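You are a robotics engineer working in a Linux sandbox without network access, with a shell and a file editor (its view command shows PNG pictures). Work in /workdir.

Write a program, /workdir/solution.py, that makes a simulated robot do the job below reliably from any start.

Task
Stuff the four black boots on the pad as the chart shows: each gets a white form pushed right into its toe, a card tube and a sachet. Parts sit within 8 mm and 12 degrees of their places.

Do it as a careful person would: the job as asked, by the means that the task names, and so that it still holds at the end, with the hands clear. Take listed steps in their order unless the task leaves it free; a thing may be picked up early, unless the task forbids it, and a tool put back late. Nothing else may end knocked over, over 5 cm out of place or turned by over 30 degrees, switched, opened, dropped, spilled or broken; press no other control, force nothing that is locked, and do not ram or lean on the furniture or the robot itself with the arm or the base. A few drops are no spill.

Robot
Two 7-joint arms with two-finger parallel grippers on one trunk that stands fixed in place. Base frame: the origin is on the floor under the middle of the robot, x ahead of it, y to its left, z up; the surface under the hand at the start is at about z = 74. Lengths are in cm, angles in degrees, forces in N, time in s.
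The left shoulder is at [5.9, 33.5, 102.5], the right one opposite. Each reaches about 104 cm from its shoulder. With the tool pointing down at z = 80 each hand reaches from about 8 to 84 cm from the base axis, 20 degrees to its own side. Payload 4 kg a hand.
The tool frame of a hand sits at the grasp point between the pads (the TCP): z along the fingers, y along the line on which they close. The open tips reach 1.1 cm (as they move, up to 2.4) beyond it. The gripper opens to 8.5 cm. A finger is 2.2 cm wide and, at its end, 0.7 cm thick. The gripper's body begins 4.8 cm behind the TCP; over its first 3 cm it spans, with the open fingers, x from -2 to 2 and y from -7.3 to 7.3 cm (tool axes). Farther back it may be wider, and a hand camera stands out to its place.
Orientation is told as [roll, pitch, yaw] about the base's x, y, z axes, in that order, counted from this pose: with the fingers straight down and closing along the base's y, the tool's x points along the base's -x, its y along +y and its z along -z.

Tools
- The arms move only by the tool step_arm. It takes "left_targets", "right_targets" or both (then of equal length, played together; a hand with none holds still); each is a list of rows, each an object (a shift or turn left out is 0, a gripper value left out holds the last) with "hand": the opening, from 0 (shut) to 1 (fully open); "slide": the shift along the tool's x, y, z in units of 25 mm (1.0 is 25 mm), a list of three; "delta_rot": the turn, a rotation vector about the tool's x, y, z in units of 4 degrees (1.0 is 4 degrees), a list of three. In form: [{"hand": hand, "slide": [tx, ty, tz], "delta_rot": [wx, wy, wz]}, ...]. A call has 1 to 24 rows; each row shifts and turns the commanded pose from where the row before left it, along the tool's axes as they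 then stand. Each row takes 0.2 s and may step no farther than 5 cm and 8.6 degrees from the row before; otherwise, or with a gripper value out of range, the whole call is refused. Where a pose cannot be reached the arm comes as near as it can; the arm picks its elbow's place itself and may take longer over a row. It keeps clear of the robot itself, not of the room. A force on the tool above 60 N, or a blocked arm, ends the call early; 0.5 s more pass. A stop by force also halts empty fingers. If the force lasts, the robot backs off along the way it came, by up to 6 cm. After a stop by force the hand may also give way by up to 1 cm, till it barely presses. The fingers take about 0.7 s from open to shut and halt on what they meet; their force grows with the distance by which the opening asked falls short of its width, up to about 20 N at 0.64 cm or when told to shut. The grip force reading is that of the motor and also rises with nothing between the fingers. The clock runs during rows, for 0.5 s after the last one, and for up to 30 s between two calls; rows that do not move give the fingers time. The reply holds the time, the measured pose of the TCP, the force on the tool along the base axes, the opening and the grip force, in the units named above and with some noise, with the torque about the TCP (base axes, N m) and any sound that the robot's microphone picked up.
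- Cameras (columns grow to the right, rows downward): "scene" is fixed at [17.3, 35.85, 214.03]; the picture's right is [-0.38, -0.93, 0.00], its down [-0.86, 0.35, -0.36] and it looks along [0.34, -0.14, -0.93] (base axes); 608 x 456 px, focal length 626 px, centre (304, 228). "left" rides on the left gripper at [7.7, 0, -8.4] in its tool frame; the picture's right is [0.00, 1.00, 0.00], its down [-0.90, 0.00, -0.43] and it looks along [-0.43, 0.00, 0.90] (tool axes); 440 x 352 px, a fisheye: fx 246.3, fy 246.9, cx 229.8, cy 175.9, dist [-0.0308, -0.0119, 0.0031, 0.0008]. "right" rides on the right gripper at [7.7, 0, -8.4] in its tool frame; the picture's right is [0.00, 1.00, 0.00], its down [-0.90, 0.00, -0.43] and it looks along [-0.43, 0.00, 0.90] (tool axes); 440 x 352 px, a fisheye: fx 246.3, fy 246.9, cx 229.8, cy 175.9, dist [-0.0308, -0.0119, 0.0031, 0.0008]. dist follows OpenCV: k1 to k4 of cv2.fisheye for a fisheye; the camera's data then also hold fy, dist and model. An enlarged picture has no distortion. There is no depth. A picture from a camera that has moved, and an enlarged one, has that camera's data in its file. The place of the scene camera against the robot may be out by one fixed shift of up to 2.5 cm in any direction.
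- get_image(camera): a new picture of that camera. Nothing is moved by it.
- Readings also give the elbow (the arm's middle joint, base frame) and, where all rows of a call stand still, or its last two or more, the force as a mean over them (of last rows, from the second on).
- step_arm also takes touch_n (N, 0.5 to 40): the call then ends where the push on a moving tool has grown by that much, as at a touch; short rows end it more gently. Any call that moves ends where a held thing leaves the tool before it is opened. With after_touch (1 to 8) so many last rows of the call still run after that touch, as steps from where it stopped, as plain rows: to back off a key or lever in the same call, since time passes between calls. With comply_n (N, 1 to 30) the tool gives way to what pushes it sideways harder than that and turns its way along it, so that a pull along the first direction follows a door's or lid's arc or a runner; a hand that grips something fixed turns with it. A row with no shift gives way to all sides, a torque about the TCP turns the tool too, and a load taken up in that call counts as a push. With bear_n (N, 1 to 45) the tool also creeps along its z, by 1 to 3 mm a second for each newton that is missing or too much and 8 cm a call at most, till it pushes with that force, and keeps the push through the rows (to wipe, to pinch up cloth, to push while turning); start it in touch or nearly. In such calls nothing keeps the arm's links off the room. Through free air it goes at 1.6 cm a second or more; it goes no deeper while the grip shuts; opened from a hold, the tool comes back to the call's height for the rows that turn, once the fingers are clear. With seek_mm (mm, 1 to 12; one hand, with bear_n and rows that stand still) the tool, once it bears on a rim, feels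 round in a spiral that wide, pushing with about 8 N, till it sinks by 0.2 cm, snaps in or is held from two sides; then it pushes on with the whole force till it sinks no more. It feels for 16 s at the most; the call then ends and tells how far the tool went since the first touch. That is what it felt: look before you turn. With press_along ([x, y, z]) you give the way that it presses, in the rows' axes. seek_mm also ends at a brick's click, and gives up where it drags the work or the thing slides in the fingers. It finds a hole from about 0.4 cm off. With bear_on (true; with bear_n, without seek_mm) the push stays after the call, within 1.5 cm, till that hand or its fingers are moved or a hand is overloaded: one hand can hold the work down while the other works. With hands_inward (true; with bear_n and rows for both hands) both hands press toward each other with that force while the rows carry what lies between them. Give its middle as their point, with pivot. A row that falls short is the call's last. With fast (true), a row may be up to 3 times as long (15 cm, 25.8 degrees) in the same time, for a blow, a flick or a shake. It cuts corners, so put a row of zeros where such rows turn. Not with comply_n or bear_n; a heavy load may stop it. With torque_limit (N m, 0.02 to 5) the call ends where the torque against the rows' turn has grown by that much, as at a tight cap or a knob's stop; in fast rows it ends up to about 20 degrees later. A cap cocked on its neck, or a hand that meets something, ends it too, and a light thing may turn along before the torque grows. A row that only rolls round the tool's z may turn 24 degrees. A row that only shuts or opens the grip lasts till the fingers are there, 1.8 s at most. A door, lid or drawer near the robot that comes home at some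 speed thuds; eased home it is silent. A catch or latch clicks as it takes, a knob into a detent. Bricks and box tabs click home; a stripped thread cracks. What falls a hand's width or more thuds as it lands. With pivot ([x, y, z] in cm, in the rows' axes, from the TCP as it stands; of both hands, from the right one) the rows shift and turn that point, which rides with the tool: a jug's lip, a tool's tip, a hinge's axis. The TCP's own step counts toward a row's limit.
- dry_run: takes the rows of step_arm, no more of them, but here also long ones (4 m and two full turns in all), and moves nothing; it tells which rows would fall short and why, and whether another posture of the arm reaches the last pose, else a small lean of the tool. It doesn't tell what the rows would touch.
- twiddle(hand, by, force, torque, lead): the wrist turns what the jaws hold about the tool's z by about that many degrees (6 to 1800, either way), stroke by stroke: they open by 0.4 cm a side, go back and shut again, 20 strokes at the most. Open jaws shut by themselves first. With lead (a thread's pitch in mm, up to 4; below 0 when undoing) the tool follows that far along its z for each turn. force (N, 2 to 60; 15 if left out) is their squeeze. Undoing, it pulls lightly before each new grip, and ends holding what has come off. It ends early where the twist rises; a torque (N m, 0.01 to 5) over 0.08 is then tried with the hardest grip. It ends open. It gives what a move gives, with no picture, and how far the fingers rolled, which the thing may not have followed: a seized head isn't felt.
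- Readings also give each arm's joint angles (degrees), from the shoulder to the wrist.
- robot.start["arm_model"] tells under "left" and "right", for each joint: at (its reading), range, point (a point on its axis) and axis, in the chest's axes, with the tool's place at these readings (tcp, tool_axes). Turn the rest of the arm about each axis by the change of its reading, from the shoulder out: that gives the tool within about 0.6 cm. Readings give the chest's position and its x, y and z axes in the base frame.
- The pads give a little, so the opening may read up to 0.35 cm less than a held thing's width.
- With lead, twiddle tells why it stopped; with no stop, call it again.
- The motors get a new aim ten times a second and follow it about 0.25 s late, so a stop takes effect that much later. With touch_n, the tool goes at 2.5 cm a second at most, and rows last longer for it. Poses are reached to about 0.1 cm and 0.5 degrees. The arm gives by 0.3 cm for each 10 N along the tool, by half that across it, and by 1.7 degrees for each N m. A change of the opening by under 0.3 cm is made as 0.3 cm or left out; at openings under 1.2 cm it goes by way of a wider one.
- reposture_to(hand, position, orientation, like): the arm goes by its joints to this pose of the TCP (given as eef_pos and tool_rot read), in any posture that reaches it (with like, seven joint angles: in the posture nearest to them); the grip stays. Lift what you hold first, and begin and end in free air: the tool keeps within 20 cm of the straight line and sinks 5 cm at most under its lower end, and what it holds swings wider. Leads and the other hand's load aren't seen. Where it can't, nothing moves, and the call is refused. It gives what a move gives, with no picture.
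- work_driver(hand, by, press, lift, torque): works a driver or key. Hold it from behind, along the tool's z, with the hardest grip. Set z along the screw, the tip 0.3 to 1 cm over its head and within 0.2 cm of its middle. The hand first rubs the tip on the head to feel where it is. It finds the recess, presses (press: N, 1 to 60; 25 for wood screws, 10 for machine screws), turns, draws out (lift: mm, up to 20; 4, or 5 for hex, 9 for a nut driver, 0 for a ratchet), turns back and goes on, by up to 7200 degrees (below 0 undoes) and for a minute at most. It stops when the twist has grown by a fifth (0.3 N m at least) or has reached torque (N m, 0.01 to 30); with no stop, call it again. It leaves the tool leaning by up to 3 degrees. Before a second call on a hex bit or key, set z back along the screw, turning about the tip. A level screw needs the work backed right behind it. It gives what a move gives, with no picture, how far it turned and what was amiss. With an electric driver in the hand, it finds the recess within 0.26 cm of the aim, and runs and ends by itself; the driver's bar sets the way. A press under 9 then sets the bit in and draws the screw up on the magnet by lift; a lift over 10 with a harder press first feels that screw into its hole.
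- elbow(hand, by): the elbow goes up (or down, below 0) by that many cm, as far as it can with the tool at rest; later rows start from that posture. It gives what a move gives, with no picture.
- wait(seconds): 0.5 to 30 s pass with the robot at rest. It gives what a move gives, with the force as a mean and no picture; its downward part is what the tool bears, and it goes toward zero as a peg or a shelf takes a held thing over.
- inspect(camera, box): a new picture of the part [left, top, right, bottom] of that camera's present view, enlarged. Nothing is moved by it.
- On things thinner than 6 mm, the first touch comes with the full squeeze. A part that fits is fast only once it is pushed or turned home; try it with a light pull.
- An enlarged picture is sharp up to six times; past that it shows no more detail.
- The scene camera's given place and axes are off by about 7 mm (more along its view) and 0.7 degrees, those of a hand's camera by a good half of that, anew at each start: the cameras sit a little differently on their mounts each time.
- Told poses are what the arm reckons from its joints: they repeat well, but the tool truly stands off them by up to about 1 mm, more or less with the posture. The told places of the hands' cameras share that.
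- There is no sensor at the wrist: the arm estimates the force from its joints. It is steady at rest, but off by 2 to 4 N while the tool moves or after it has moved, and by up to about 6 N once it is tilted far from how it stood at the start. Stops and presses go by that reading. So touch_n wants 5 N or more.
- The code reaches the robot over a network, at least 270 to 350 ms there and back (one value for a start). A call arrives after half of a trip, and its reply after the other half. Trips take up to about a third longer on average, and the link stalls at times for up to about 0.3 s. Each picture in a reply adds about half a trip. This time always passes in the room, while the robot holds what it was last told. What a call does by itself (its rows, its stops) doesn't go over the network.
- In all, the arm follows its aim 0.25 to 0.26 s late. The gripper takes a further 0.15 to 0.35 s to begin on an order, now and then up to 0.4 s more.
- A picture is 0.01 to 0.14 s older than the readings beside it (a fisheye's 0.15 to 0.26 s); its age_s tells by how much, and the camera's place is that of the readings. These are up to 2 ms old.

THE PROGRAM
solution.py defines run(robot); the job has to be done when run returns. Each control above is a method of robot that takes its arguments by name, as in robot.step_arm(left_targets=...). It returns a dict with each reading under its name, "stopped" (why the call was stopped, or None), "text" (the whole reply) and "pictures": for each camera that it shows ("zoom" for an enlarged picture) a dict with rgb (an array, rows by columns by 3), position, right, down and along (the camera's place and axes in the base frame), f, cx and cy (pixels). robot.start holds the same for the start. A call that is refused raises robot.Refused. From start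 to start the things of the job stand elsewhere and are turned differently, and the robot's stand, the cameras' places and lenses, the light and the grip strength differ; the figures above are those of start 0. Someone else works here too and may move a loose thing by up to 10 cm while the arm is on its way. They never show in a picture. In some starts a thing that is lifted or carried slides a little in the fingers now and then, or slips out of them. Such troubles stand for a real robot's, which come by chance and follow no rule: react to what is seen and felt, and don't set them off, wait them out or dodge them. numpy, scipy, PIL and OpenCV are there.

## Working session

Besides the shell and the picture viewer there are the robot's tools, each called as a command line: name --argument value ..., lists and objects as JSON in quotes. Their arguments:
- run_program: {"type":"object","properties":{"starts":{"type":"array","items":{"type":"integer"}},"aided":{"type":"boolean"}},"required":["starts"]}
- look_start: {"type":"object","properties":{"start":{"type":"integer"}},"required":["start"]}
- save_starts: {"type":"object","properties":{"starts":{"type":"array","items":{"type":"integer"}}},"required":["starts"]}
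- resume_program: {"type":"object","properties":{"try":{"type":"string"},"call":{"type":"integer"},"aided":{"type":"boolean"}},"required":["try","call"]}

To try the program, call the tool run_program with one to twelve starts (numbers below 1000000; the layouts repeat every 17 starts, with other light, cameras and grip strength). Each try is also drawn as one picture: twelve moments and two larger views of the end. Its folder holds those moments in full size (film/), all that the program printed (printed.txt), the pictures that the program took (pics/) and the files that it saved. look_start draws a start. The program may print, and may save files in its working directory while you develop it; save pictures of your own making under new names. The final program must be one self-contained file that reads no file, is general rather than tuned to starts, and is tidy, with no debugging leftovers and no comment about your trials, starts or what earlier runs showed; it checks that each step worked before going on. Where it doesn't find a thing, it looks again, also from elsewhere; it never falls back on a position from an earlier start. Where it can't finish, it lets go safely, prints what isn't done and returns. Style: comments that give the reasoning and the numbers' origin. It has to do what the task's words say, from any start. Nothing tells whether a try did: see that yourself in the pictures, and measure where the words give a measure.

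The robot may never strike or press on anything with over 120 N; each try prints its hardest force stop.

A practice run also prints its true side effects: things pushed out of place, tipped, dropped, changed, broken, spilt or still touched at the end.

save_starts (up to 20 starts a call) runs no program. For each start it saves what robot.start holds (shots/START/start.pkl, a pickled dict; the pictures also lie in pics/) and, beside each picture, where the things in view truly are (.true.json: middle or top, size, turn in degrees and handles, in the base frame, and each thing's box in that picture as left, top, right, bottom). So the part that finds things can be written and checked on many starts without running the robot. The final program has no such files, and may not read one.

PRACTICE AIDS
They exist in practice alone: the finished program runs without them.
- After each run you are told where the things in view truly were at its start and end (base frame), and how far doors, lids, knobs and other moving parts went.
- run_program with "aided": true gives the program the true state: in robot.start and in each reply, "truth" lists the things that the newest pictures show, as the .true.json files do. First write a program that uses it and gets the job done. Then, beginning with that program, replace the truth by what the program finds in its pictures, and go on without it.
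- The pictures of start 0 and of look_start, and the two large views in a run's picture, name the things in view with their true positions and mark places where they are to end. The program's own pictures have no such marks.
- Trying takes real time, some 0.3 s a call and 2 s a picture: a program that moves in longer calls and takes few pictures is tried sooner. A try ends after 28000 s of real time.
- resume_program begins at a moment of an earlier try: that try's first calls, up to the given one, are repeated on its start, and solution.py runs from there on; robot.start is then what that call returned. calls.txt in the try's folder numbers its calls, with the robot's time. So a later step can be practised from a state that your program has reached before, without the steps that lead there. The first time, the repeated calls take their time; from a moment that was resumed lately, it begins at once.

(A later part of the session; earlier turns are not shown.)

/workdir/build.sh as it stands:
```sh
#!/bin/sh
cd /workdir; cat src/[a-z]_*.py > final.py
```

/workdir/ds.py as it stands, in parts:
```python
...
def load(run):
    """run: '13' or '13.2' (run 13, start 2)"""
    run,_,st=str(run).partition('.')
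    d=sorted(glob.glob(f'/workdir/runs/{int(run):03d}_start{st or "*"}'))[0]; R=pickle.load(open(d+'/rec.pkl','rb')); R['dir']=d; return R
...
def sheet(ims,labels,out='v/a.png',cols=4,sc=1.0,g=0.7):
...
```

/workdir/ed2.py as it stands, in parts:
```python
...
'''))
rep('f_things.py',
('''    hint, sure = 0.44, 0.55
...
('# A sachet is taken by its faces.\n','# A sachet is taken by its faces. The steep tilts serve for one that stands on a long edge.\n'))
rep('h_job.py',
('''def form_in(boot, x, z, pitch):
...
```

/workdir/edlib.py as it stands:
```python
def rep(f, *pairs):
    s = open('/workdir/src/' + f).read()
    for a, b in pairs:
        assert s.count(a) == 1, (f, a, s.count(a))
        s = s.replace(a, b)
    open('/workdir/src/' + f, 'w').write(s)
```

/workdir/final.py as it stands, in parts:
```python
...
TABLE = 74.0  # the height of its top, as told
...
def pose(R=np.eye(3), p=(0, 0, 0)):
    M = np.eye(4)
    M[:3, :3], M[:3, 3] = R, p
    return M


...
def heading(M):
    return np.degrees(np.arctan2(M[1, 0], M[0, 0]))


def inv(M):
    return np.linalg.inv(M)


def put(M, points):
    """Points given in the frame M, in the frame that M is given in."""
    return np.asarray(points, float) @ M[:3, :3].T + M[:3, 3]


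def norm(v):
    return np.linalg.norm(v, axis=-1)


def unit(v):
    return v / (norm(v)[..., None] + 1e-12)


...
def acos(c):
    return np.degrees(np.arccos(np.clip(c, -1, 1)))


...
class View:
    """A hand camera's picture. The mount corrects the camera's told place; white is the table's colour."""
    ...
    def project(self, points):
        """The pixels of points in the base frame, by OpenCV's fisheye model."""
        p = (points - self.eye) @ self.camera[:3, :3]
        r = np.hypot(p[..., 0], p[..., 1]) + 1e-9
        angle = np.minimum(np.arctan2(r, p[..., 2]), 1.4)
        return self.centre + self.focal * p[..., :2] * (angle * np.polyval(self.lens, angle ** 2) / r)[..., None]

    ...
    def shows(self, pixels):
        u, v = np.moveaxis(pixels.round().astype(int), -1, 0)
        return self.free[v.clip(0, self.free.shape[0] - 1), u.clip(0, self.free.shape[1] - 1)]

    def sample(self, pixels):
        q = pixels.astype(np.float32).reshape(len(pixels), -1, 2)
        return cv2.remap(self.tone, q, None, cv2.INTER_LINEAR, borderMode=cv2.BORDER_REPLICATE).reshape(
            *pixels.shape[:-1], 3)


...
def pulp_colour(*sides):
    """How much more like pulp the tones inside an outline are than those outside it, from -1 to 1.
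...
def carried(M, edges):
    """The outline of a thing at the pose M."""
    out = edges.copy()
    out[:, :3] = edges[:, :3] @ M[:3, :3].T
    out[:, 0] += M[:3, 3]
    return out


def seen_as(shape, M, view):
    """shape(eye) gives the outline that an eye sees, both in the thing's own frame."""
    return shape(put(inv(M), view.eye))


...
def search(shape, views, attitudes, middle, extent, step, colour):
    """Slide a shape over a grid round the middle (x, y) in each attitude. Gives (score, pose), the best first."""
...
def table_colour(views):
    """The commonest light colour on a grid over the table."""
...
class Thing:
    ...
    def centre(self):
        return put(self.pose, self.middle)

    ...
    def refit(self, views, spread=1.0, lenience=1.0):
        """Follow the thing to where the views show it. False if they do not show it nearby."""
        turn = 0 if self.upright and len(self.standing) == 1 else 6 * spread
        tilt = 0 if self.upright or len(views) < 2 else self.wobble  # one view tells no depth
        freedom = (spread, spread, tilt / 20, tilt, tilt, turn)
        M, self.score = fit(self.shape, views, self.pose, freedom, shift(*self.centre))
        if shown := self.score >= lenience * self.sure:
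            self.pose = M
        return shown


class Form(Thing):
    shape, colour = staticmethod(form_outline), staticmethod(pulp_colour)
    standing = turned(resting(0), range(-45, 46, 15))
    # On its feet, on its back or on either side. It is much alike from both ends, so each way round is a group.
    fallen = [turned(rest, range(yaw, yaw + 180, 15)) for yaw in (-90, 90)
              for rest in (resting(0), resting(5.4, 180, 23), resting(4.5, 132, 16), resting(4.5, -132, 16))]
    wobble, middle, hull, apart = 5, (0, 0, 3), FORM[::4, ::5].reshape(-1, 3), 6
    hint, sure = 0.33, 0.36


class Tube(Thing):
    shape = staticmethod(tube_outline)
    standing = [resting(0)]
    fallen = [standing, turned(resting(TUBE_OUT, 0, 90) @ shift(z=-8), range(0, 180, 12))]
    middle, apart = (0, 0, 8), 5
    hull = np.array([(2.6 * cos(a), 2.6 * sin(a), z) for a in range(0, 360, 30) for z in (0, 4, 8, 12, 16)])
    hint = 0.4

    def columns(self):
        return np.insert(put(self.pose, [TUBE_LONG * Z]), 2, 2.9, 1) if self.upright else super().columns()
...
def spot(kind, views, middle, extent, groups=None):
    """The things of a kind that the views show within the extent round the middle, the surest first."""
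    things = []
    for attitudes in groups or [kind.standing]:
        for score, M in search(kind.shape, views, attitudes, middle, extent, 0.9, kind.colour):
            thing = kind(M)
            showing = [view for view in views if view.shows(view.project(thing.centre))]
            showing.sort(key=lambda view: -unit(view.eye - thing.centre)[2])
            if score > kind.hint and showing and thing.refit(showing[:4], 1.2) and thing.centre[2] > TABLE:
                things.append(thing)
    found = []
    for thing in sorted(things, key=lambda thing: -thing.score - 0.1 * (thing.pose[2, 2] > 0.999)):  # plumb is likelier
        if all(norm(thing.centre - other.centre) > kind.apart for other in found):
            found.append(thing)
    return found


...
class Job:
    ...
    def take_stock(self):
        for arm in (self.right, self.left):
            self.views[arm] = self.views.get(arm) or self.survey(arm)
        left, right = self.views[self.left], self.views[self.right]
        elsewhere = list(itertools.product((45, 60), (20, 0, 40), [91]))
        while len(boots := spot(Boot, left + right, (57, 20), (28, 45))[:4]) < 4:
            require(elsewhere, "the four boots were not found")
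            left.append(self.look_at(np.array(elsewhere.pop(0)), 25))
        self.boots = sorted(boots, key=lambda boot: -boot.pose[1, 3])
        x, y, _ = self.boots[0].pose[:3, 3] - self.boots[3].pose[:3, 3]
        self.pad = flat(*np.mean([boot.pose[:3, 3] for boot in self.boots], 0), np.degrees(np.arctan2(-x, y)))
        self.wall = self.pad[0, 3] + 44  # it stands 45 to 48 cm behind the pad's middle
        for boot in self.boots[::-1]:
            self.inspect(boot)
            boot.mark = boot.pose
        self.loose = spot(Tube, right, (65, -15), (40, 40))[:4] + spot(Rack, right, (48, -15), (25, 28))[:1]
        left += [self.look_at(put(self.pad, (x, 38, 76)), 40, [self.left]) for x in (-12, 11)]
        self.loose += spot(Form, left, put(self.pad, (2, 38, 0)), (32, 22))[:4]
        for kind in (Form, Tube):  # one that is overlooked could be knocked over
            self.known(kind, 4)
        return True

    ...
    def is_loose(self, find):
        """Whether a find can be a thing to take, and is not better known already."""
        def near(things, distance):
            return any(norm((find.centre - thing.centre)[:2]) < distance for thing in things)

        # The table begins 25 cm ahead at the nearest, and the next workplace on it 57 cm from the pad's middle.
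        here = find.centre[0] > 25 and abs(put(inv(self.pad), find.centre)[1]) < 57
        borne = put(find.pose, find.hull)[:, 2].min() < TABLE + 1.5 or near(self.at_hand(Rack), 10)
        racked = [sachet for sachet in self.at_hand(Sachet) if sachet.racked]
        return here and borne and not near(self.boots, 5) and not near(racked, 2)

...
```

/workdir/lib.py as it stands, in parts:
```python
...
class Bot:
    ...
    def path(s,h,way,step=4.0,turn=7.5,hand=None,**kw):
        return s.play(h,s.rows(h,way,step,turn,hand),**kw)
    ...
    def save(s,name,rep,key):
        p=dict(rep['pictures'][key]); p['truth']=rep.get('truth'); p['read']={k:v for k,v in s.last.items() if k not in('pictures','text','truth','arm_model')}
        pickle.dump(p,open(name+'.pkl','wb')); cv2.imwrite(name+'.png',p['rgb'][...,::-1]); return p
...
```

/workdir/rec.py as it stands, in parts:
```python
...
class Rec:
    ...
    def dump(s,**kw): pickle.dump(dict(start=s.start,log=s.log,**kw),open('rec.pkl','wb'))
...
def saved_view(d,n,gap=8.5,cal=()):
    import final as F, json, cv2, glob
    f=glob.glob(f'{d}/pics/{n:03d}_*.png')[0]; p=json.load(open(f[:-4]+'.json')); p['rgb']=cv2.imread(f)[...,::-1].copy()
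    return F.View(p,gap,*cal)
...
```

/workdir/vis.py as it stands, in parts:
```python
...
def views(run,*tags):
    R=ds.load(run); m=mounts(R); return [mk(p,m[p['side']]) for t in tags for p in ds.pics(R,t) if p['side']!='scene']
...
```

```bash
cd /workdir && cat > t72.py <<'E'
import pickle,numpy as np,rec,json,glob,sys,importlib,final as F
from final import *
from multiprocessing import Pool
D=pickle.load(open('formset.pkl','rb'))
STS=eval(sys.argv[1]) if len(sys.argv)>1 else sorted(D)
def colour_at(V,M):
    return search(Form.shape,V,[M],(0,0),(0,0),1,Form.colour)
def cs(V,M):
    tot=cnt=0
    for v in V:
        ed=carried(M,seen_as(Form.shape,M,v)); ed=ed[ed[:,3].any(1)&(norm(ed[:,2])>0.25)]
        if not len(ed): continue
        A,B=(v.project(ed[None,:,0]+s*ed[:,2]) for s in (1,-1)); sh=v.shows(A)&v.shows(B)
        w=0.03+unit(v.eye-ed[:,0].mean(0))[2]**8; tot+=w*(sh*pulp_colour(v.sample(A),v.sample(B))).mean(); cnt+=w*sh.mean()
    return tot/(cnt+0.06)
def one(st):
    e=D[st]; V=[rec.saved_view(e['d'],n,8.5,e['cal']) for n in e['ns']]; T=np.array(e['forms']); out=[]
    for s,M in search(Form.shape,V,Form.standing,np.add(e['pad'][:2],(2,38)),(32,22),0.9,Form.colour):
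      for spread in (1.2,2.2):
        t=Form(M); sh=[v for v in V if v.shows(v.project(t.centre))]; sh.sort(key=lambda v:-unit(v.eye-t.centre)[2])
        if not sh: continue
        t.refit(sh[:4],spread,0); k=norm(t.pose[:2,3]-T[:,:2]).argmin()
        out.append((st,spread,s,t.score,cs(V,t.pose),norm(t.pose[:2,3]-T[k,:2]),abs(heading(t.pose)-T[k,2]),k,norm(M[:2,3]-T[k,:2])))
    return out
if __name__=='__main__': np.save('hyp.npy',np.vstack(Pool(2).map(one,STS)))
E
time OMP_NUM_THREADS=1 python t72.py "[122,66,110,116,53,9,54,111,107,119,12,60,113,121,5,103,114,8]"; python - <<'E'
import numpy as np
np.set_printoptions(precision=2,suppress=True,linewidth=200)
H=np.load('/workdir/hyp.npy')
print(H[(H[:,0]==122)&(H[:,7]<2)])
for sp in (1.2,2.2):
    h=H[H[:,1]==sp]; tr=h[(h[:,5]<1)&(h[:,6]<4)]; 
    best={}
    for r in tr: best[r[0],r[7]]=max(best.get((r[0],r[7]),(0,)),(r[3],r[4],r[2]))
    B=np.array(list(best.values())); print(sp,len(B),'true',B[B[:,0].argsort()][:6].tolist().__repr__()[:0],B[B[:,0].argsort()][:6])
    for name,fa in (('near',h[(h[:,5]>1.5)&(h[:,5]<6)]),('far',h[h[:,5]>=6])): print(name,len(fa),fa[(-fa[:,3]).argsort()][:5][:,[0,2,3,4,5,6]])
E
```

```text
[[122.     1.2    0.57   0.54   0.38   0.47   0.01   1.     2.55]
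 [122.     2.2    0.57   0.54   0.38   0.47   0.02   1.     2.55]
 [122.     1.2    0.44   0.3    0.43   1.09  11.11   0.     2.16]
 [122.     2.2    0.44   0.47   0.42   0.29   0.21   0.     2.16]
 [122.     1.2    0.43   0.15   0.31   6.34  36.76   1.     7.26]
 [122.     2.2    0.43   0.21   0.19   5.18  44.95   1.     7.26]
 [122.     1.2    0.41   0.12   0.23   7.15  47.93   1.     8.3 ]
 [122.     2.2    0.41   0.15   0.32   6.71  34.56   1.     8.3 ]
 [122.     1.2    0.36   0.28   0.34   2.88  33.58   1.     2.7 ]
 [122.     2.2    0.36   0.26   0.26   4.99  62.57   1.     2.7 ]
 [122.     1.2    0.36   0.27   0.39   3.34   2.05   0.     5.14]
 [122.     2.2    0.36   0.28   0.39   2.74   0.11   0.     5.14]]
1.2 71 true  [[0.36 0.48 0.51]
 [0.37 0.54 0.54]
 [0.37 0.47 0.47]
 [0.37 0.49 0.51]
 [0.37 0.41 0.44]
 [0.39 0.45 0.53]]
near 112 [[  9.     0.45   0.4    0.61   2.23   1.73]
 [107.     0.33   0.39   0.49   1.58   2.6 ]
 [121.     0.41   0.39   0.58   2.1    2.2 ]
 [110.     0.42   0.38   0.63   1.54   0.05]
 [  9.     0.46   0.35   0.64   1.56   0.97]]
far 14 [[119.     0.37   0.32   0.39  18.79  48.08]
 [ 66.     0.35   0.31  -0.02  12.52   6.06]
 [116.     0.34   0.28  -0.01  13.44   2.14]
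 [ 12.     0.37   0.27   0.23   6.78   2.27]
 [114.     0.36   0.24   0.26   7.45   0.04]]
2.2 72 true  [[0.36 0.48 0.51]
 [0.37 0.54 0.54]
 [0.37 0.48 0.47]
 [0.37 0.49 0.51]
 [0.38 0.41 0.44]
 [0.39 0.45 0.53]]
near 80 [[ 66.     0.35   0.42   0.58   1.53   1.25]
 [  8.     0.37   0.38   0.61   1.52   0.65]
 [107.     0.42   0.37   0.48   1.76   0.11]
 [116.     0.44   0.37   0.6    1.61  17.33]
 [121.     0.41   0.37   0.48   2.11  20.77]]
far 12 [[ 66.     0.35   0.37   0.05  13.96  17.41]
 [119.     0.37   0.32   0.4   18.79  48.46]
 [116.     0.34   0.28   0.    13.07   3.77]
 [ 12.     0.37   0.27   0.26   6.09   1.87]
 [114.     0.36   0.25   0.29   6.11   1.52]]
real	1m20.947s
user	2m33.786s
sys	0m5.664s
```

```bash
cd /workdir && python - <<'E'
from edlib import rep
rep('f_things.py',
('''        if shown := self.score >= lenience * self.sure:
            self.pose = M
        return shown

''','''        if shown := self.score >= lenience * self.sure:
            self.pose = M
        return shown

    def confirm(self, views):
        """Whether a find of the search holds up to a fit in the first, and best, of the views."""
        return self.refit(views[:4], 1.2)

'''),
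('''    hint, sure = 0.33, 0.36

''','''    hint, sure = 0.33, 0.36

    def confirm(self, views):
        """White on white has weak edges, so a weaker match will do if the colour holds there too.

        Its flanks take colour from their neighbours, which shifts the search by up to 2.5 cm.
        """
        self.refit(views[:4], 2.2, 0.94)
        return self.refit(views[:4], 1.2, 0.94) and any(
            score > 0.25 for score, _ in search(self.shape, views, [self.pose], (0, 0), (0, 0), 1, self.colour))

'''),
("showing and thing.refit(showing[:4], 1.2) and thing.centre[2] > TABLE:","showing and thing.confirm(showing) and thing.centre[2] > TABLE:"))
E
./build.sh; awk 'length>120' final.py
cat > t73.py <<'E'
"""regression of the form search on recorded rummages"""
import pickle,numpy as np,glob,re,sys,os,importlib
from multiprocessing import Pool
def cases():
    C=[]
    for d in sorted(glob.glob('runs/0*/rec.pkl')):
        if int(d[5:8])<33 or not os.path.exists(d.replace('rec.pkl','log.txt')): continue
        txt=open(d.replace('rec.pkl','log.txt')).read()
        ms=[(int(m[1]),[float(x) for x in m[2].split()]) for m in re.finditer(r'\[(\d+)\] rummage \[([^\]]*)\](.*)',txt) if 'form' in m[3] or (not m[3].strip() and float(m[2].split()[1])>30)]
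        if not ms: continue
        R=pickle.load(open(d,'rb'))
        for n,p in ms:
            E=[e for e in R['log'] if n-45<e['n']<=n and e['name']=='get_image']; out=[]
            for e in E[::-1]:
                if 'rummage' not in e['tag'] or len(out)==4: break
                out.append(e)
            if out and out[0]['truth']:
                T={tuple(t['centre']):t for e in out for t in e['truth'] or [] if 'form' in t['name']}
                C.append((d[5:-8],n,p,[(s,e['pics'][s],e['read'][s+'_finger_gap'],R['cal'][s]) for e in out[::-1] for s in e['pics']],list(T.values())))
    return C
if not os.path.exists('rumset.pkl'): pickle.dump(cases(),open('rumset.pkl','wb'))
C=pickle.load(open('rumset.pkl','rb'))
def one(c):
    name,n,p,pics,T=c; res=[]
    for mod in sys.argv[1].split(','):
        F=importlib.import_module(mod); V=[F.View(pic,gap,*cal) for s,pic,gap,cal in pics]
        found=F.spot(F.Form,V,p,(16,16),F.Form.fallen); cs=[F.put(f.pose,(0,0,4.9)) for f in found]
        want=[t for t in T if abs(np.subtract(t['centre'][:2],p[:2])).max()<14 and not 81<t['centre'][2]]
        ok=[min([(F.norm(c-t['centre']),f.score) for c,f in zip(cs,found)],default=(99,0)) for t in want]
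        fa=[f.score for c,f in zip(cs,found) if min([F.norm(c-t['centre']) for t in T],default=99)>3]
        res.append(' '.join(f"{'t' if t['tilt']>10 else ''}{s:.2f}" if e<1.5 else f"MISS{e:.0f}t{t['tilt']}" for (e,s),t in zip(ok,want))+''.join(f' FALSE{s:.2f}' for s in fa))
    return f'{name} {n}: '+' || '.join(res)
if __name__=='__main__':
    print(len(C)); print('\n'.join(Pool(2).map(one,C[-int(sys.argv[2]):],1)))
E
time OMP_NUM_THREADS=1 python t73.py fallback3,final 26
```

```text
28
Still running in the background as job /tmp/bash_jobs.1000/3762a515ee04 (pid 13109).
```

```bash
cat /tmp/bash_jobs.1000/3762a515ee04/stdout /tmp/bash_jobs.1000/3762a515ee04/stderr
```

```text
28
033_start12 238: MISS99t129 || MISS99t129
033_start12 254:  || 
033_start12 261:  FALSE0.40 ||  FALSE0.50
033_start3 151: 0.51 || 0.51
033_start3 222:  || 
033_start3 262: 0.52 FALSE0.41 || 0.52
033_start3 481:  || 
033_start3 496:  || 
033_start3 511:  || 
033_start3 599:  || 
033_start3 614:  || 
033_start3 629:  || 
033_start7 155: 0.48 || 0.48 FALSE0.47
033_start7 180: 0.54 FALSE0.54 || 0.54 FALSE0.53
033_start7 238: MISS8t3 FALSE0.39 || 0.49 FALSE0.43
033_start7 275: 0.55 || 0.55 FALSE0.39
033_start9 152: 0.55 0.46 || 0.57 0.46
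033_start9 228: 0.58 || 0.58 FALSE0.34
042_start52 153: 0.61 || 0.61 FALSE0.40
042_start52 219: 0.54 || 0.54
042_start54 82: 0.50 0.52 || 0.50 0.52
042_start56 101: 0.53 || 0.53
049_start12 131: 0.54 || 0.54
054_start15 514:  ||  FALSE0.35
054_start15 529: 0.47 0.57 || 0.47 0.57
054_start15 543: 0.57 0.51 || 0.57 0.51

real	9m54.234s
user	18m23.887s
sys	0m15.142s
```

```bash
cd /workdir && cat > t74.py <<'E'
import pickle,numpy as np,sys,cv2,ds
from multiprocessing import Pool
from final import *
C={(c[0],c[1]):c for c in pickle.load(open('rumset.pkl','rb'))}
def one(key):
    name,n,p,pics,T=C[key]; V=[View(pic,gap,*cal) for s,pic,gap,cal in pics]
    found=spot(Form,V,p,(16,16),Form.fallen); ims=[]
    for v in V[:3]:
        im=v.rgb.copy()
        for f,c in zip(found,((255,0,0),(0,160,0),(0,0,255))):
            for q in v.project(carried(f.pose,seen_as(Form.shape,f.pose,v))[:,0]).round().astype(int): cv2.circle(im,tuple(q.tolist()),0,c,-1)
        ims.append(im)
    while len(ims)<3: ims.append(0*ims[0])
    return ims,f"{key} "+str([(round(float(f.score),2),round(float(search(f.shape,V,[f.pose],(0,0),(0,0),1,f.colour)[0][0]),2),f.centre.round(1).tolist(),round(acos(f.pose[2,2]))) for f in found])+' true '+str([(t['centre'],t['tilt']) for t in T])
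if __name__=='__main__':
    R=Pool(2).map(one,eval(sys.argv[1]),1)
    for _,t in R: print(t)
    ds.sheet(sum([r[0] for r in R],[]),[t[:24] for _,t in R for k in range(3)],cols=6,sc=0.7,g=1)
E
OMP_NUM_THREADS=1 python t74.py "[('033_start12',238),('033_start7',155),('033_start7',238),('033_start7',275),('033_start9',228),('042_start52',153),('054_start15',514),('033_start12',261)]"
```

```text
('033_start12', 238) [] true [([27.2, 46.5, 1.6], 129), ([49.9, 30.4, 81.4], 3), ([50.0, 19.3, 81.4], 3), ([50.1, 5.3, 81.4], 3)]
('033_start7', 155) [(0.59, 0.61, [72.8, 61.0, 77.0], 0), (0.48, 0.51, [65.1, 45.5, 77.0], 0), (0.47, 0.42, [86.3, 31.3, 76.0], 116)] true [([63.4, 35.4, 81.4], 3), ([63.3, 24.1, 81.4], 3), ([64.9, 45.8, 79.1], 5), ([72.8, 61.0, 78.9], 3)]
('033_start7', 238) [(0.49, 0.51, [66.4, 54.2, 77.0], 0), (0.43, 0.49, [63.1, 49.2, 76.6], 130)] true [([63.4, 35.4, 81.4], 3), ([63.3, 24.1, 81.4], 3), ([63.6, 10.2, 81.4], 3), ([66.4, 54.1, 78.9], 3)]
('033_start7', 275) [(0.55, 0.61, [48.9, 59.6, 77.0], 0), (0.39, 0.25, [44.0, 74.5, 77.0], 117)] true [([63.4, 35.4, 81.4], 3), ([63.3, 24.1, 81.4], 3), ([63.6, 10.2, 81.4], 3), ([49.0, 59.6, 78.9], 3)]
('033_start9', 228) [(0.58, 0.53, [59.2, 51.3, 77.0], 0), (0.34, 0.39, [79.2, 42.1, 77.0], 0)] true [([57.6, 29.0, 81.4], 4), ([56.8, 40.2, 81.4], 3), ([59.1, 51.4, 78.9], 3), ([57.8, 15.0, 81.4], 3)]
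('042_start52', 153) [(0.61, 0.68, [65.7, 70.2, 77.0], 0), (0.4, 0.33, [82.5, 55.5, 77.0], 0)] true [([57.9, 44.9, 81.4], 3), ([41.2, 73.1, 78.9], 3), ([57.8, 33.6, 81.4], 3), ([65.9, 70.2, 78.9], 3)]
('054_start15', 514) [(0.35, 0.43, [33.5, 55.5, 75.8], 117)] true [([43.1, 52.8, 78.9], 3), ([40.4, 62.8, 78.9], 3), ([68.0, 53.3, 78.9], 3), ([61.2, 65.5, 78.9], 3)]
('033_start12', 261) [(0.5, 0.5, [85.1, 33.8, 75.1], 145)] true [([27.2, 46.5, 1.6], 129), ([49.9, 30.4, 81.4], 3), ([50.0, 19.3, 81.4], 3), ([50.1, 5.3, 81.4], 3)]
```

View /workdir/v/a.png

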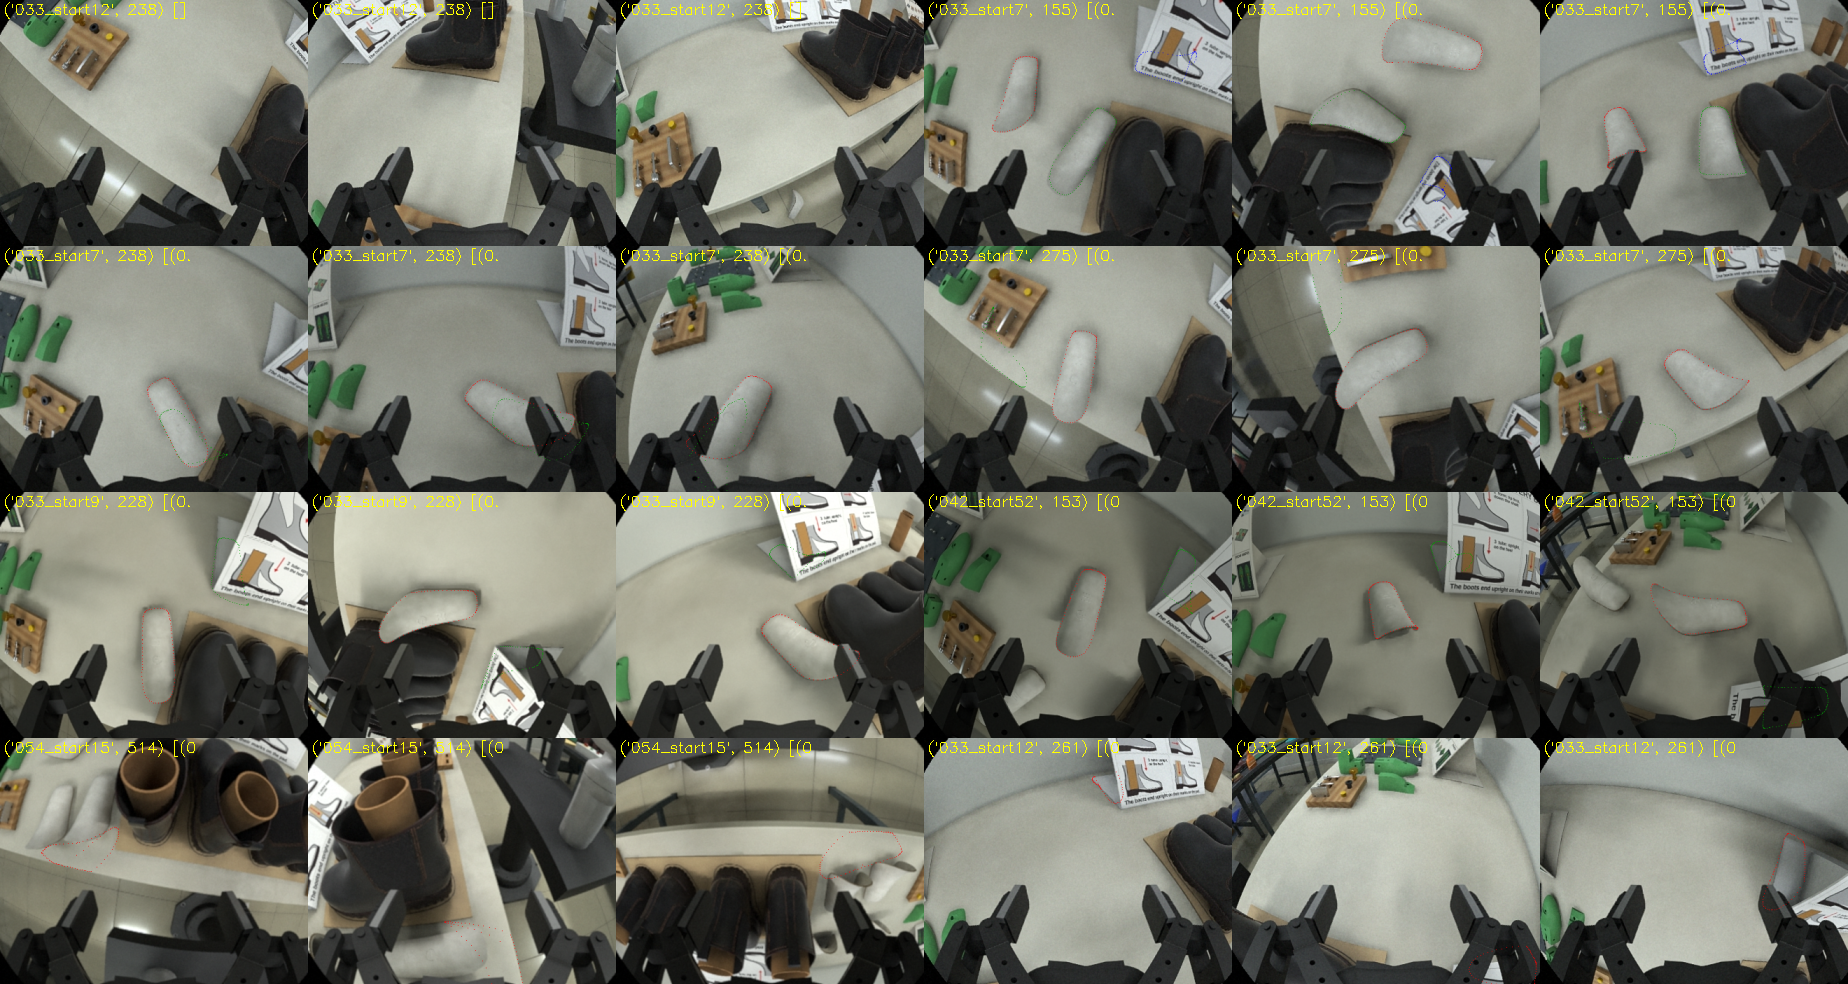

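```bash
cd /workdir && python - <<'E'
from edlib import rep
rep('h_job.py',
('''        # The table begins 25 cm ahead at the nearest, and the next workplace on it 57 cm from the pad's middle.
        here = find.centre[0] > 25 and abs(put(inv(self.pad), find.centre)[1]) < 57
''','''        # The table begins 25 cm ahead at the nearest, and the next workplace on it 57 cm from the pad's middle.
        x, y, _ = put(inv(self.pad), find.centre)
        at_chart = x > 23 and -21 < y < 31  # seen aslant from the forms' side, its white stand passes for one
        here = find.centre[0] > 25 and abs(y) < 57 and not at_chart
'''),
("self.loose += spot(Form, left, put(self.pad, (2, 38, 0)), (32, 22))[:4]",
 "self.loose += list(filter(self.is_loose, spot(Form, left, put(self.pad, (2, 38, 0)), (32, 22))))[:4]"))
E
./build.sh; awk 'length>120' final.py
cat > scan.py <<'E'
"""dev: light and camera statistics of saved starts"""
import pickle,glob,numpy as np,cv2,sys,os
from final import *
def stats(st):
    S=pickle.load(open(f'shots/{st}/start.pkl','rb')); P=S['pictures']; out=[]
    for side in ('left','right'):
        v=View(P[side],8.5); w=table_colour([v]); g=v.rgb.astype(np.float32).mean(-1)
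        flat_=(abs(cv2.GaussianBlur(g,(0,0),3)-w.mean())<15)&v.free
        noise=1.48*np.median(abs(g-cv2.GaussianBlur(g,(0,0),1.5))[flat_])/w.mean()*100
        c=(v.rgb[...,2].astype(np.float32)-v.rgb[...,0]); cn=1.48*np.median(abs(cv2.GaussianBlur(c,(0,0),1.1)-cv2.GaussianBlur(c,(0,0),4))[flat_])/w.mean()*100
        gx=np.hypot(*np.gradient(g)); gs=np.hypot(*np.gradient(cv2.GaussianBlur(g,(0,0),2))); k=gs>np.percentile(gs,99)
        out+=[w[1],100*(w[2]/w[0]-1),noise,cn,np.percentile(gx[k],80)/gs[k].mean()]
    p=P['scene']; R=np.c_[p['right'],p['down'],p['along']]
    G=np.array([(x,y,74) for x in range(38,85) for y in list(range(-45,-8))+list(range(45,75))]); q=(G-p['position'])@R
    uv=(q[:,:2]/q[:,2:]*p['f']+(p['cx'],p['cy'])).round().astype(int); ok=(uv>0).all(1)&(uv<(608,456)).all(1)
    c=cv2.GaussianBlur(p['rgb'].astype(np.float32),(0,0),1.5)[uv[ok,1],uv[ok,0]]; c=c[c[:,1]>0.7*np.percentile(c[:,1],85)]; b=100*np.log(c[:,2]/c[:,0]); m=np.median(b); c=c[abs(b-m)<4]; b=b[abs(b-m)<4]
    return out+[np.percentile(b,85)-np.percentile(b,15),np.percentile(c[:,1],90)/np.percentile(c[:,1],10),np.median(c[:,1]),m]
D=pickle.load(open('scan.pkl','rb')) if os.path.exists('scan.pkl') else {}
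for d in glob.glob('shots/*'):
    st=int(d[6:])
    if st not in D: D[st]=stats(st)
pickle.dump(D,open('scan.pkl','wb')); ks=np.array(sorted(D)); A=np.array([D[k] for k in ks])
print(len(ks))
for i,n in enumerate('Lwhite Lcast Lnoise Lcnoise Lsharp Rwhite Rcast Rnoise Rcnoise Rsharp gradB gradV sceneV sceneB'.split()):
    o=A[:,i].argsort(); f=lambda ix:' '.join(f'{ks[j]}:{A[j,i]:.3g}' for j in ix); print(n,'|',f(o[:4]),'| med',f'{np.median(A[:,i]):.3g}','|',f(o[-4:]),'| 122:',f'{D[122][i]:.3g}')
E
python scan.py
```

```text
41
Lwhite | 1:123 208:138 207:139 7:143 | med 181 | 204:208 2:213 11:214 203:237 | 122: 188
Lcast | 214:-18.5 205:-17 10:-17 109:-16.9 | med -9.26 | 105:-1.41 218:-0.767 6:0.208 215:1.97 | 122: -10.6
Lnoise | 200:0.445 13:0.553 212:0.585 215:0.596 | med 1.08 | 219:1.49 7:1.53 10:1.65 105:2.37 | 122: 1.4
Lcnoise | 204:0.297 13:0.307 200:0.323 210:0.326 | med 0.517 | 206:0.782 203:0.81 219:0.851 105:0.897 | 122: 0.676
Lsharp | 5:1.99 204:2.09 105:2.15 15:2.19 | med 2.66 | 214:3.12 11:3.19 209:3.32 109:3.37 | 122: 2.58
Rwhite | 208:136 218:146 216:146 207:148 | med 178 | 5:217 2:218 11:223 210:236 | 122: 187
Rcast | 205:-21.7 4:-20 9:-19.2 214:-15.6 | med -9.29 | 105:-1.82 3:-0.178 215:1.06 8:2.69 | 122: -7.09
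Rnoise | 11:0.329 13:0.393 2:0.454 206:0.457 | med 0.647 | 217:1.14 4:1.18 8:1.51 208:1.68 | 122: 0.725
Rcnoise | 11:0.172 13:0.192 207:0.211 211:0.215 | med 0.298 | 10:0.474 6:0.492 8:0.605 208:0.625 | 122: 0.306
Rsharp | 219:1.96 13:2.04 212:2.04 213:2.04 | med 2.67 | 215:3.29 218:3.33 209:3.38 201:3.4 | 122: 2.94
gradB | 105:1.7 122:1.77 11:1.87 10:1.92 | med 2.66 | 218:4.01 210:4.03 204:4.39 6:5.73 | 122: 1.77
gradV | 208:1.2 14:1.21 12:1.23 6:1.23 | med 1.3 | 122:1.42 0:1.43 105:1.43 16:1.46 | 122: 1.42
sceneV | 16:109 215:119 214:122 7:126 | med 156 | 219:182 212:187 10:193 122:202 | 122: 202
sceneB | 214:-24.1 200:-23.5 15:-23.4 4:-18.2 | med -8.6 | 211:-1.92 14:-1.63 5:-0.101 215:1.37 | 122: -11.5
```

save_starts --starts '[220,221,222,223,224,225,226,227,228,229,230,231,232,233,234,235,236,237,238,239]'

```text
shots/220: start.pkl, pics/000_scene.true.json, pics/000_right.true.json, pics/000_left.true.json
shots/221: start.pkl, pics/000_scene.true.json, pics/000_right.true.json, pics/000_left.true.json
shots/222: start.pkl, pics/000_scene.true.json, pics/000_right.true.json, pics/000_left.true.json
shots/223: start.pkl, pics/000_scene.true.json, pics/000_right.true.json, pics/000_left.true.json
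shots/224: start.pkl, pics/000_scene.true.json, pics/000_right.true.json, pics/000_left.true.json
shots/225: start.pkl, pics/000_scene.true.json, pics/000_right.true.json, pics/000_left.true.json
shots/226: start.pkl, pics/000_scene.true.json, pics/000_right.true.json, pics/000_left.true.json
shots/227: start.pkl, pics/000_scene.true.json, pics/000_right.true.json, pics/000_left.true.json
shots/228: start.pkl, pics/000_scene.true.json, pics/000_right.true.json, pics/000_left.true.json
shots/229: start.pkl, pics/000_scene.true.json, pics/000_right.true.json, pics/000_left.true.json
shots/230: start.pkl, pics/000_scene.true.json, pics/000_right.true.json, pics/000_left.true.json
shots/231: start.pkl, pics/000_scene.true.json, pics/000_right.true.json, pics/000_left.true.json
shots/232: start.pkl, pics/000_scene.true.json, pics/000_right.true.json, pics/000_left.true.json
shots/233: start.pkl, pics/000_scene.true.json, pics/000_right.true.json, pics/000_left.true.json
shots/234: start.pkl, pics/000_scene.true.json, pics/000_right.true.json, pics/000_left.true.json
shots/235: start.pkl, pics/000_scene.true.json, pics/000_right.true.json, pics/000_left.true.json
shots/236: start.pkl, pics/000_scene.true.json, pics/000_right.true.json, pics/000_left.true.json
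shots/237: start.pkl, pics/000_scene.true.json, pics/000_right.true.json, pics/000_left.true.json
shots/238: start.pkl, pics/000_scene.true.json, pics/000_right.true.json, pics/000_left.true.json
shots/239: start.pkl, pics/000_scene.true.json, pics/000_right.true.json, pics/000_left.true.json
```

save_starts --starts '[240,241,242,243,244,245,246,247,248,249,250,251,252,253,254,255,256,257,258,259]'

```text
shots/240: start.pkl, pics/000_scene.true.json, pics/000_right.true.json, pics/000_left.true.json
shots/241: start.pkl, pics/000_scene.true.json, pics/000_right.true.json, pics/000_left.true.json
shots/242: start.pkl, pics/000_scene.true.json, pics/000_right.true.json, pics/000_left.true.json
shots/243: start.pkl, pics/000_scene.true.json, pics/000_right.true.json, pics/000_left.true.json
shots/244: start.pkl, pics/000_scene.true.json, pics/000_right.true.json, pics/000_left.true.json
shots/245: start.pkl, pics/000_scene.true.json, pics/000_right.true.json, pics/000_left.true.json
shots/246: start.pkl, pics/000_scene.true.json, pics/000_right.true.json, pics/000_left.true.json
shots/247: start.pkl, pics/000_scene.true.json, pics/000_right.true.json, pics/000_left.true.json
shots/248: start.pkl, pics/000_scene.true.json, pics/000_right.true.json, pics/000_left.true.json
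shots/249: start.pkl, pics/000_scene.true.json, pics/000_right.true.json, pics/000_left.true.json
shots/250: start.pkl, pics/000_scene.true.json, pics/000_right.true.json, pics/000_left.true.json
shots/251: start.pkl, pics/000_scene.true.json, pics/000_right.true.json, pics/000_left.true.json
shots/252: start.pkl, pics/000_scene.true.json, pics/000_right.true.json, pics/000_left.true.json
shots/253: start.pkl, pics/000_scene.true.json, pics/000_right.true.json, pics/000_left.true.json
shots/254: start.pkl, pics/000_scene.true.json, pics/000_right.true.json, pics/000_left.true.json
shots/255: start.pkl, pics/000_scene.true.json, pics/000_right.true.json, pics/000_left.true.json
shots/256: start.pkl, pics/000_scene.true.json, pics/000_right.true.json, pics/000_left.true.json
shots/257: start.pkl, pics/000_scene.true.json, pics/000_right.true.json, pics/000_left.true.json
shots/258: start.pkl, pics/000_scene.true.json, pics/000_right.true.json, pics/000_left.true.json
shots/259: start.pkl, pics/000_scene.true.json, pics/000_right.true.json, pics/000_left.true.json
```

save_starts --starts '[260,261,262,263,264,265,266,267,268,269,270,271,272,273,274,275,276,277,278,279]'

```text
shots/260: start.pkl, pics/000_scene.true.json, pics/000_right.true.json, pics/000_left.true.json
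shots/261: start.pkl, pics/000_scene.true.json, pics/000_right.true.json, pics/000_left.true.json
shots/262: start.pkl, pics/000_scene.true.json, pics/000_right.true.json, pics/000_left.true.json
shots/263: start.pkl, pics/000_scene.true.json, pics/000_right.true.json, pics/000_left.true.json
shots/264: start.pkl, pics/000_scene.true.json, pics/000_right.true.json, pics/000_left.true.json
shots/265: start.pkl, pics/000_scene.true.json, pics/000_right.true.json, pics/000_left.true.json
shots/266: start.pkl, pics/000_scene.true.json, pics/000_right.true.json, pics/000_left.true.json
shots/267: start.pkl, pics/000_scene.true.json, pics/000_right.true.json, pics/000_left.true.json
shots/268: start.pkl, pics/000_scene.true.json, pics/000_right.true.json, pics/000_left.true.json
shots/269: start.pkl, pics/000_scene.true.json, pics/000_right.true.json, pics/000_left.true.json
shots/270: start.pkl, pics/000_scene.true.json, pics/000_right.true.json, pics/000_left.true.json
shots/271: start.pkl, pics/000_scene.true.json, pics/000_right.true.json, pics/000_left.true.json
shots/272: start.pkl, pics/000_scene.true.json, pics/000_right.true.json, pics/000_left.true.json
shots/273: start.pkl, pics/000_scene.true.json, pics/000_right.true.json, pics/000_left.true.json
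shots/274: start.pkl, pics/000_scene.true.json, pics/000_right.true.json, pics/000_left.true.json
shots/275: start.pkl, pics/000_scene.true.json, pics/000_right.true.json, pics/000_left.true.json
shots/276: start.pkl, pics/000_scene.true.json, pics/000_right.true.json, pics/000_left.true.json
shots/277: start.pkl, pics/000_scene.true.json, pics/000_right.true.json, pics/000_left.true.json
shots/278: start.pkl, pics/000_scene.true.json, pics/000_right.true.json, pics/000_left.true.json
shots/279: start.pkl, pics/000_scene.true.json, pics/000_right.true.json, pics/000_left.true.json
```

save_starts --starts '[280,281,282,283,284,285,286,287,288,289,290,291,292,293,294,295,296,297,298,299]'

```text
shots/280: start.pkl, pics/000_scene.true.json, pics/000_right.true.json, pics/000_left.true.json
shots/281: start.pkl, pics/000_scene.true.json, pics/000_right.true.json, pics/000_left.true.json
shots/282: start.pkl, pics/000_scene.true.json, pics/000_right.true.json, pics/000_left.true.json
shots/283: start.pkl, pics/000_scene.true.json, pics/000_right.true.json, pics/000_left.true.json
shots/284: start.pkl, pics/000_scene.true.json, pics/000_right.true.json, pics/000_left.true.json
shots/285: start.pkl, pics/000_scene.true.json, pics/000_right.true.json, pics/000_left.true.json
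shots/286: start.pkl, pics/000_scene.true.json, pics/000_right.true.json, pics/000_left.true.json
shots/287: start.pkl, pics/000_scene.true.json, pics/000_right.true.json, pics/000_left.true.json
shots/288: start.pkl, pics/000_scene.true.json, pics/000_right.true.json, pics/000_left.true.json
shots/289: start.pkl, pics/000_scene.true.json, pics/000_right.true.json, pics/000_left.true.json
shots/290: start.pkl, pics/000_scene.true.json, pics/000_right.true.json, pics/000_left.true.json
shots/291: start.pkl, pics/000_scene.true.json, pics/000_right.true.json, pics/000_left.true.json
shots/292: start.pkl, pics/000_scene.true.json, pics/000_right.true.json, pics/000_left.true.json
shots/293: start.pkl, pics/000_scene.true.json, pics/000_right.true.json, pics/000_left.true.json
shots/294: start.pkl, pics/000_scene.true.json, pics/000_right.true.json, pics/000_left.true.json
shots/295: start.pkl, pics/000_scene.true.json, pics/000_right.true.json, pics/000_left.true.json
shots/296: start.pkl, pics/000_scene.true.json, pics/000_right.true.json, pics/000_left.true.json
shots/297: start.pkl, pics/000_scene.true.json, pics/000_right.true.json, pics/000_left.true.json
shots/298: start.pkl, pics/000_scene.true.json, pics/000_right.true.json, pics/000_left.true.json
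shots/299: start.pkl, pics/000_scene.true.json, pics/000_right.true.json, pics/000_left.true.json
```

save_starts --starts '[300,301,302,303,304,305,306,307,308,309,310,311,312,313,314,315,316,317,318,319]'

```text
shots/300: start.pkl, pics/000_scene.true.json, pics/000_right.true.json, pics/000_left.true.json
shots/301: start.pkl, pics/000_scene.true.json, pics/000_right.true.json, pics/000_left.true.json
shots/302: start.pkl, pics/000_scene.true.json, pics/000_right.true.json, pics/000_left.true.json
shots/303: start.pkl, pics/000_scene.true.json, pics/000_right.true.json, pics/000_left.true.json
shots/304: start.pkl, pics/000_scene.true.json, pics/000_right.true.json, pics/000_left.true.json
shots/305: start.pkl, pics/000_scene.true.json, pics/000_right.true.json, pics/000_left.true.json
shots/306: start.pkl, pics/000_scene.true.json, pics/000_right.true.json, pics/000_left.true.json
shots/307: start.pkl, pics/000_scene.true.json, pics/000_right.true.json, pics/000_left.true.json
shots/308: start.pkl, pics/000_scene.true.json, pics/000_right.true.json, pics/000_left.true.json
shots/309: start.pkl, pics/000_scene.true.json, pics/000_right.true.json, pics/000_left.true.json
shots/310: start.pkl, pics/000_scene.true.json, pics/000_right.true.json, pics/000_left.true.json
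shots/311: start.pkl, pics/000_scene.true.json, pics/000_right.true.json, pics/000_left.true.json
shots/312: start.pkl, pics/000_scene.true.json, pics/000_right.true.json, pics/000_left.true.json
shots/313: start.pkl, pics/000_scene.true.json, pics/000_right.true.json, pics/000_left.true.json
shots/314: start.pkl, pics/000_scene.true.json, pics/000_right.true.json, pics/000_left.true.json
shots/315: start.pkl, pics/000_scene.true.json, pics/000_right.true.json, pics/000_left.true.json
shots/316: start.pkl, pics/000_scene.true.json, pics/000_right.true.json, pics/000_left.true.json
shots/317: start.pkl, pics/000_scene.true.json, pics/000_right.true.json, pics/000_left.true.json
shots/318: start.pkl, pics/000_scene.true.json, pics/000_right.true.json, pics/000_left.true.json
shots/319: start.pkl, pics/000_scene.true.json, pics/000_right.true.json, pics/000_left.true.json
```

save_starts --starts '[320,321,322,323,324,325,326,327,328,329,330,331,332,333,334,335,336,337,338,339]'

```text
shots/320: start.pkl, pics/000_scene.true.json, pics/000_right.true.json, pics/000_left.true.json
shots/321: start.pkl, pics/000_scene.true.json, pics/000_right.true.json, pics/000_left.true.json
shots/322: start.pkl, pics/000_scene.true.json, pics/000_right.true.json, pics/000_left.true.json
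shots/323: start.pkl, pics/000_scene.true.json, pics/000_right.true.json, pics/000_left.true.json
shots/324: start.pkl, pics/000_scene.true.json, pics/000_right.true.json, pics/000_left.true.json
shots/325: start.pkl, pics/000_scene.true.json, pics/000_right.true.json, pics/000_left.true.json
shots/326: start.pkl, pics/000_scene.true.json, pics/000_right.true.json, pics/000_left.true.json
shots/327: start.pkl, pics/000_scene.true.json, pics/000_right.true.json, pics/000_left.true.json
shots/328: start.pkl, pics/000_scene.true.json, pics/000_right.true.json, pics/000_left.true.json
shots/329: start.pkl, pics/000_scene.true.json, pics/000_right.true.json, pics/000_left.true.json
shots/330: start.pkl, pics/000_scene.true.json, pics/000_right.true.json, pics/000_left.true.json
shots/331: start.pkl, pics/000_scene.true.json, pics/000_right.true.json, pics/000_left.true.json
shots/332: start.pkl, pics/000_scene.true.json, pics/000_right.true.json, pics/000_left.true.json
shots/333: start.pkl, pics/000_scene.true.json, pics/000_right.true.json, pics/000_left.true.json
shots/334: start.pkl, pics/000_scene.true.json, pics/000_right.true.json, pics/000_left.true.json
shots/335: start.pkl, pics/000_scene.true.json, pics/000_right.true.json, pics/000_left.true.json
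shots/336: start.pkl, pics/000_scene.true.json, pics/000_right.true.json, pics/000_left.true.json
shots/337: start.pkl, pics/000_scene.true.json, pics/000_right.true.json, pics/000_left.true.json
shots/338: start.pkl, pics/000_scene.true.json, pics/000_right.true.json, pics/000_left.true.json
shots/339: start.pkl, pics/000_scene.true.json, pics/000_right.true.json, pics/000_left.true.json
```

```bash
cd /workdir && python scan.py
```

```text
161
Lwhite | 1:123 265:130 329:135 242:138 | med 174 | 254:218 323:221 203:237 247:239 | 122: 188
Lcast | 263:-23.6 253:-23 329:-20.6 295:-20.6 | med -7.43 | 238:6.03 287:7.02 264:7.42 247:7.62 | 122: -10.6
Lnoise | 200:0.445 277:0.471 317:0.493 243:0.496 | med 0.923 | 228:1.73 258:1.89 327:2.02 105:2.37 | 122: 1.4
Lcnoise | 318:0.261 232:0.267 288:0.277 317:0.283 | med 0.488 | 327:0.922 315:0.924 275:0.997 264:1.08 | 122: 0.676
Lsharp | 300:1.94 5:1.99 254:2 286:2.02 | med 2.6 | 290:3.25 258:3.31 209:3.32 109:3.37 | 122: 2.58
Rwhite | 208:136 299:137 234:141 312:141 | med 173 | 2:218 11:223 321:225 210:236 | 122: 187
Rcast | 250:-24.4 205:-21.7 4:-20 295:-19.7 | med -8.9 | 294:3.03 264:3.62 238:4.32 228:4.75 | 122: -7.09
Rnoise | 11:0.329 311:0.36 222:0.38 13:0.393 | med 0.722 | 271:1.42 242:1.44 8:1.51 208:1.68 | 122: 0.725
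Rcnoise | 11:0.172 311:0.179 222:0.182 322:0.189 | med 0.316 | 271:0.522 242:0.542 8:0.605 208:0.625 | 122: 0.306
Rsharp | 224:1.93 231:1.96 219:1.96 239:1.98 | med 2.67 | 324:3.42 295:3.42 292:3.48 271:3.52 | 122: 2.94
gradB | 105:1.7 259:1.71 122:1.77 334:1.78 | med 2.86 | 250:4.9 270:4.95 305:4.95 6:5.73 | 122: 1.77
gradV | 320:1.17 208:1.2 334:1.2 14:1.21 | med 1.29 | 335:1.46 242:1.48 306:1.48 302:1.5 | 122: 1.42
sceneV | 16:109 329:114 289:114 275:116 | med 150 | 298:202 122:202 281:207 321:215 | 122: 202
sceneB | 253:-26.6 227:-24.4 214:-24.1 200:-23.5 | med -9.44 | 247:2.55 264:4.67 270:5.65 315:9.72 | 122: -11.5
```

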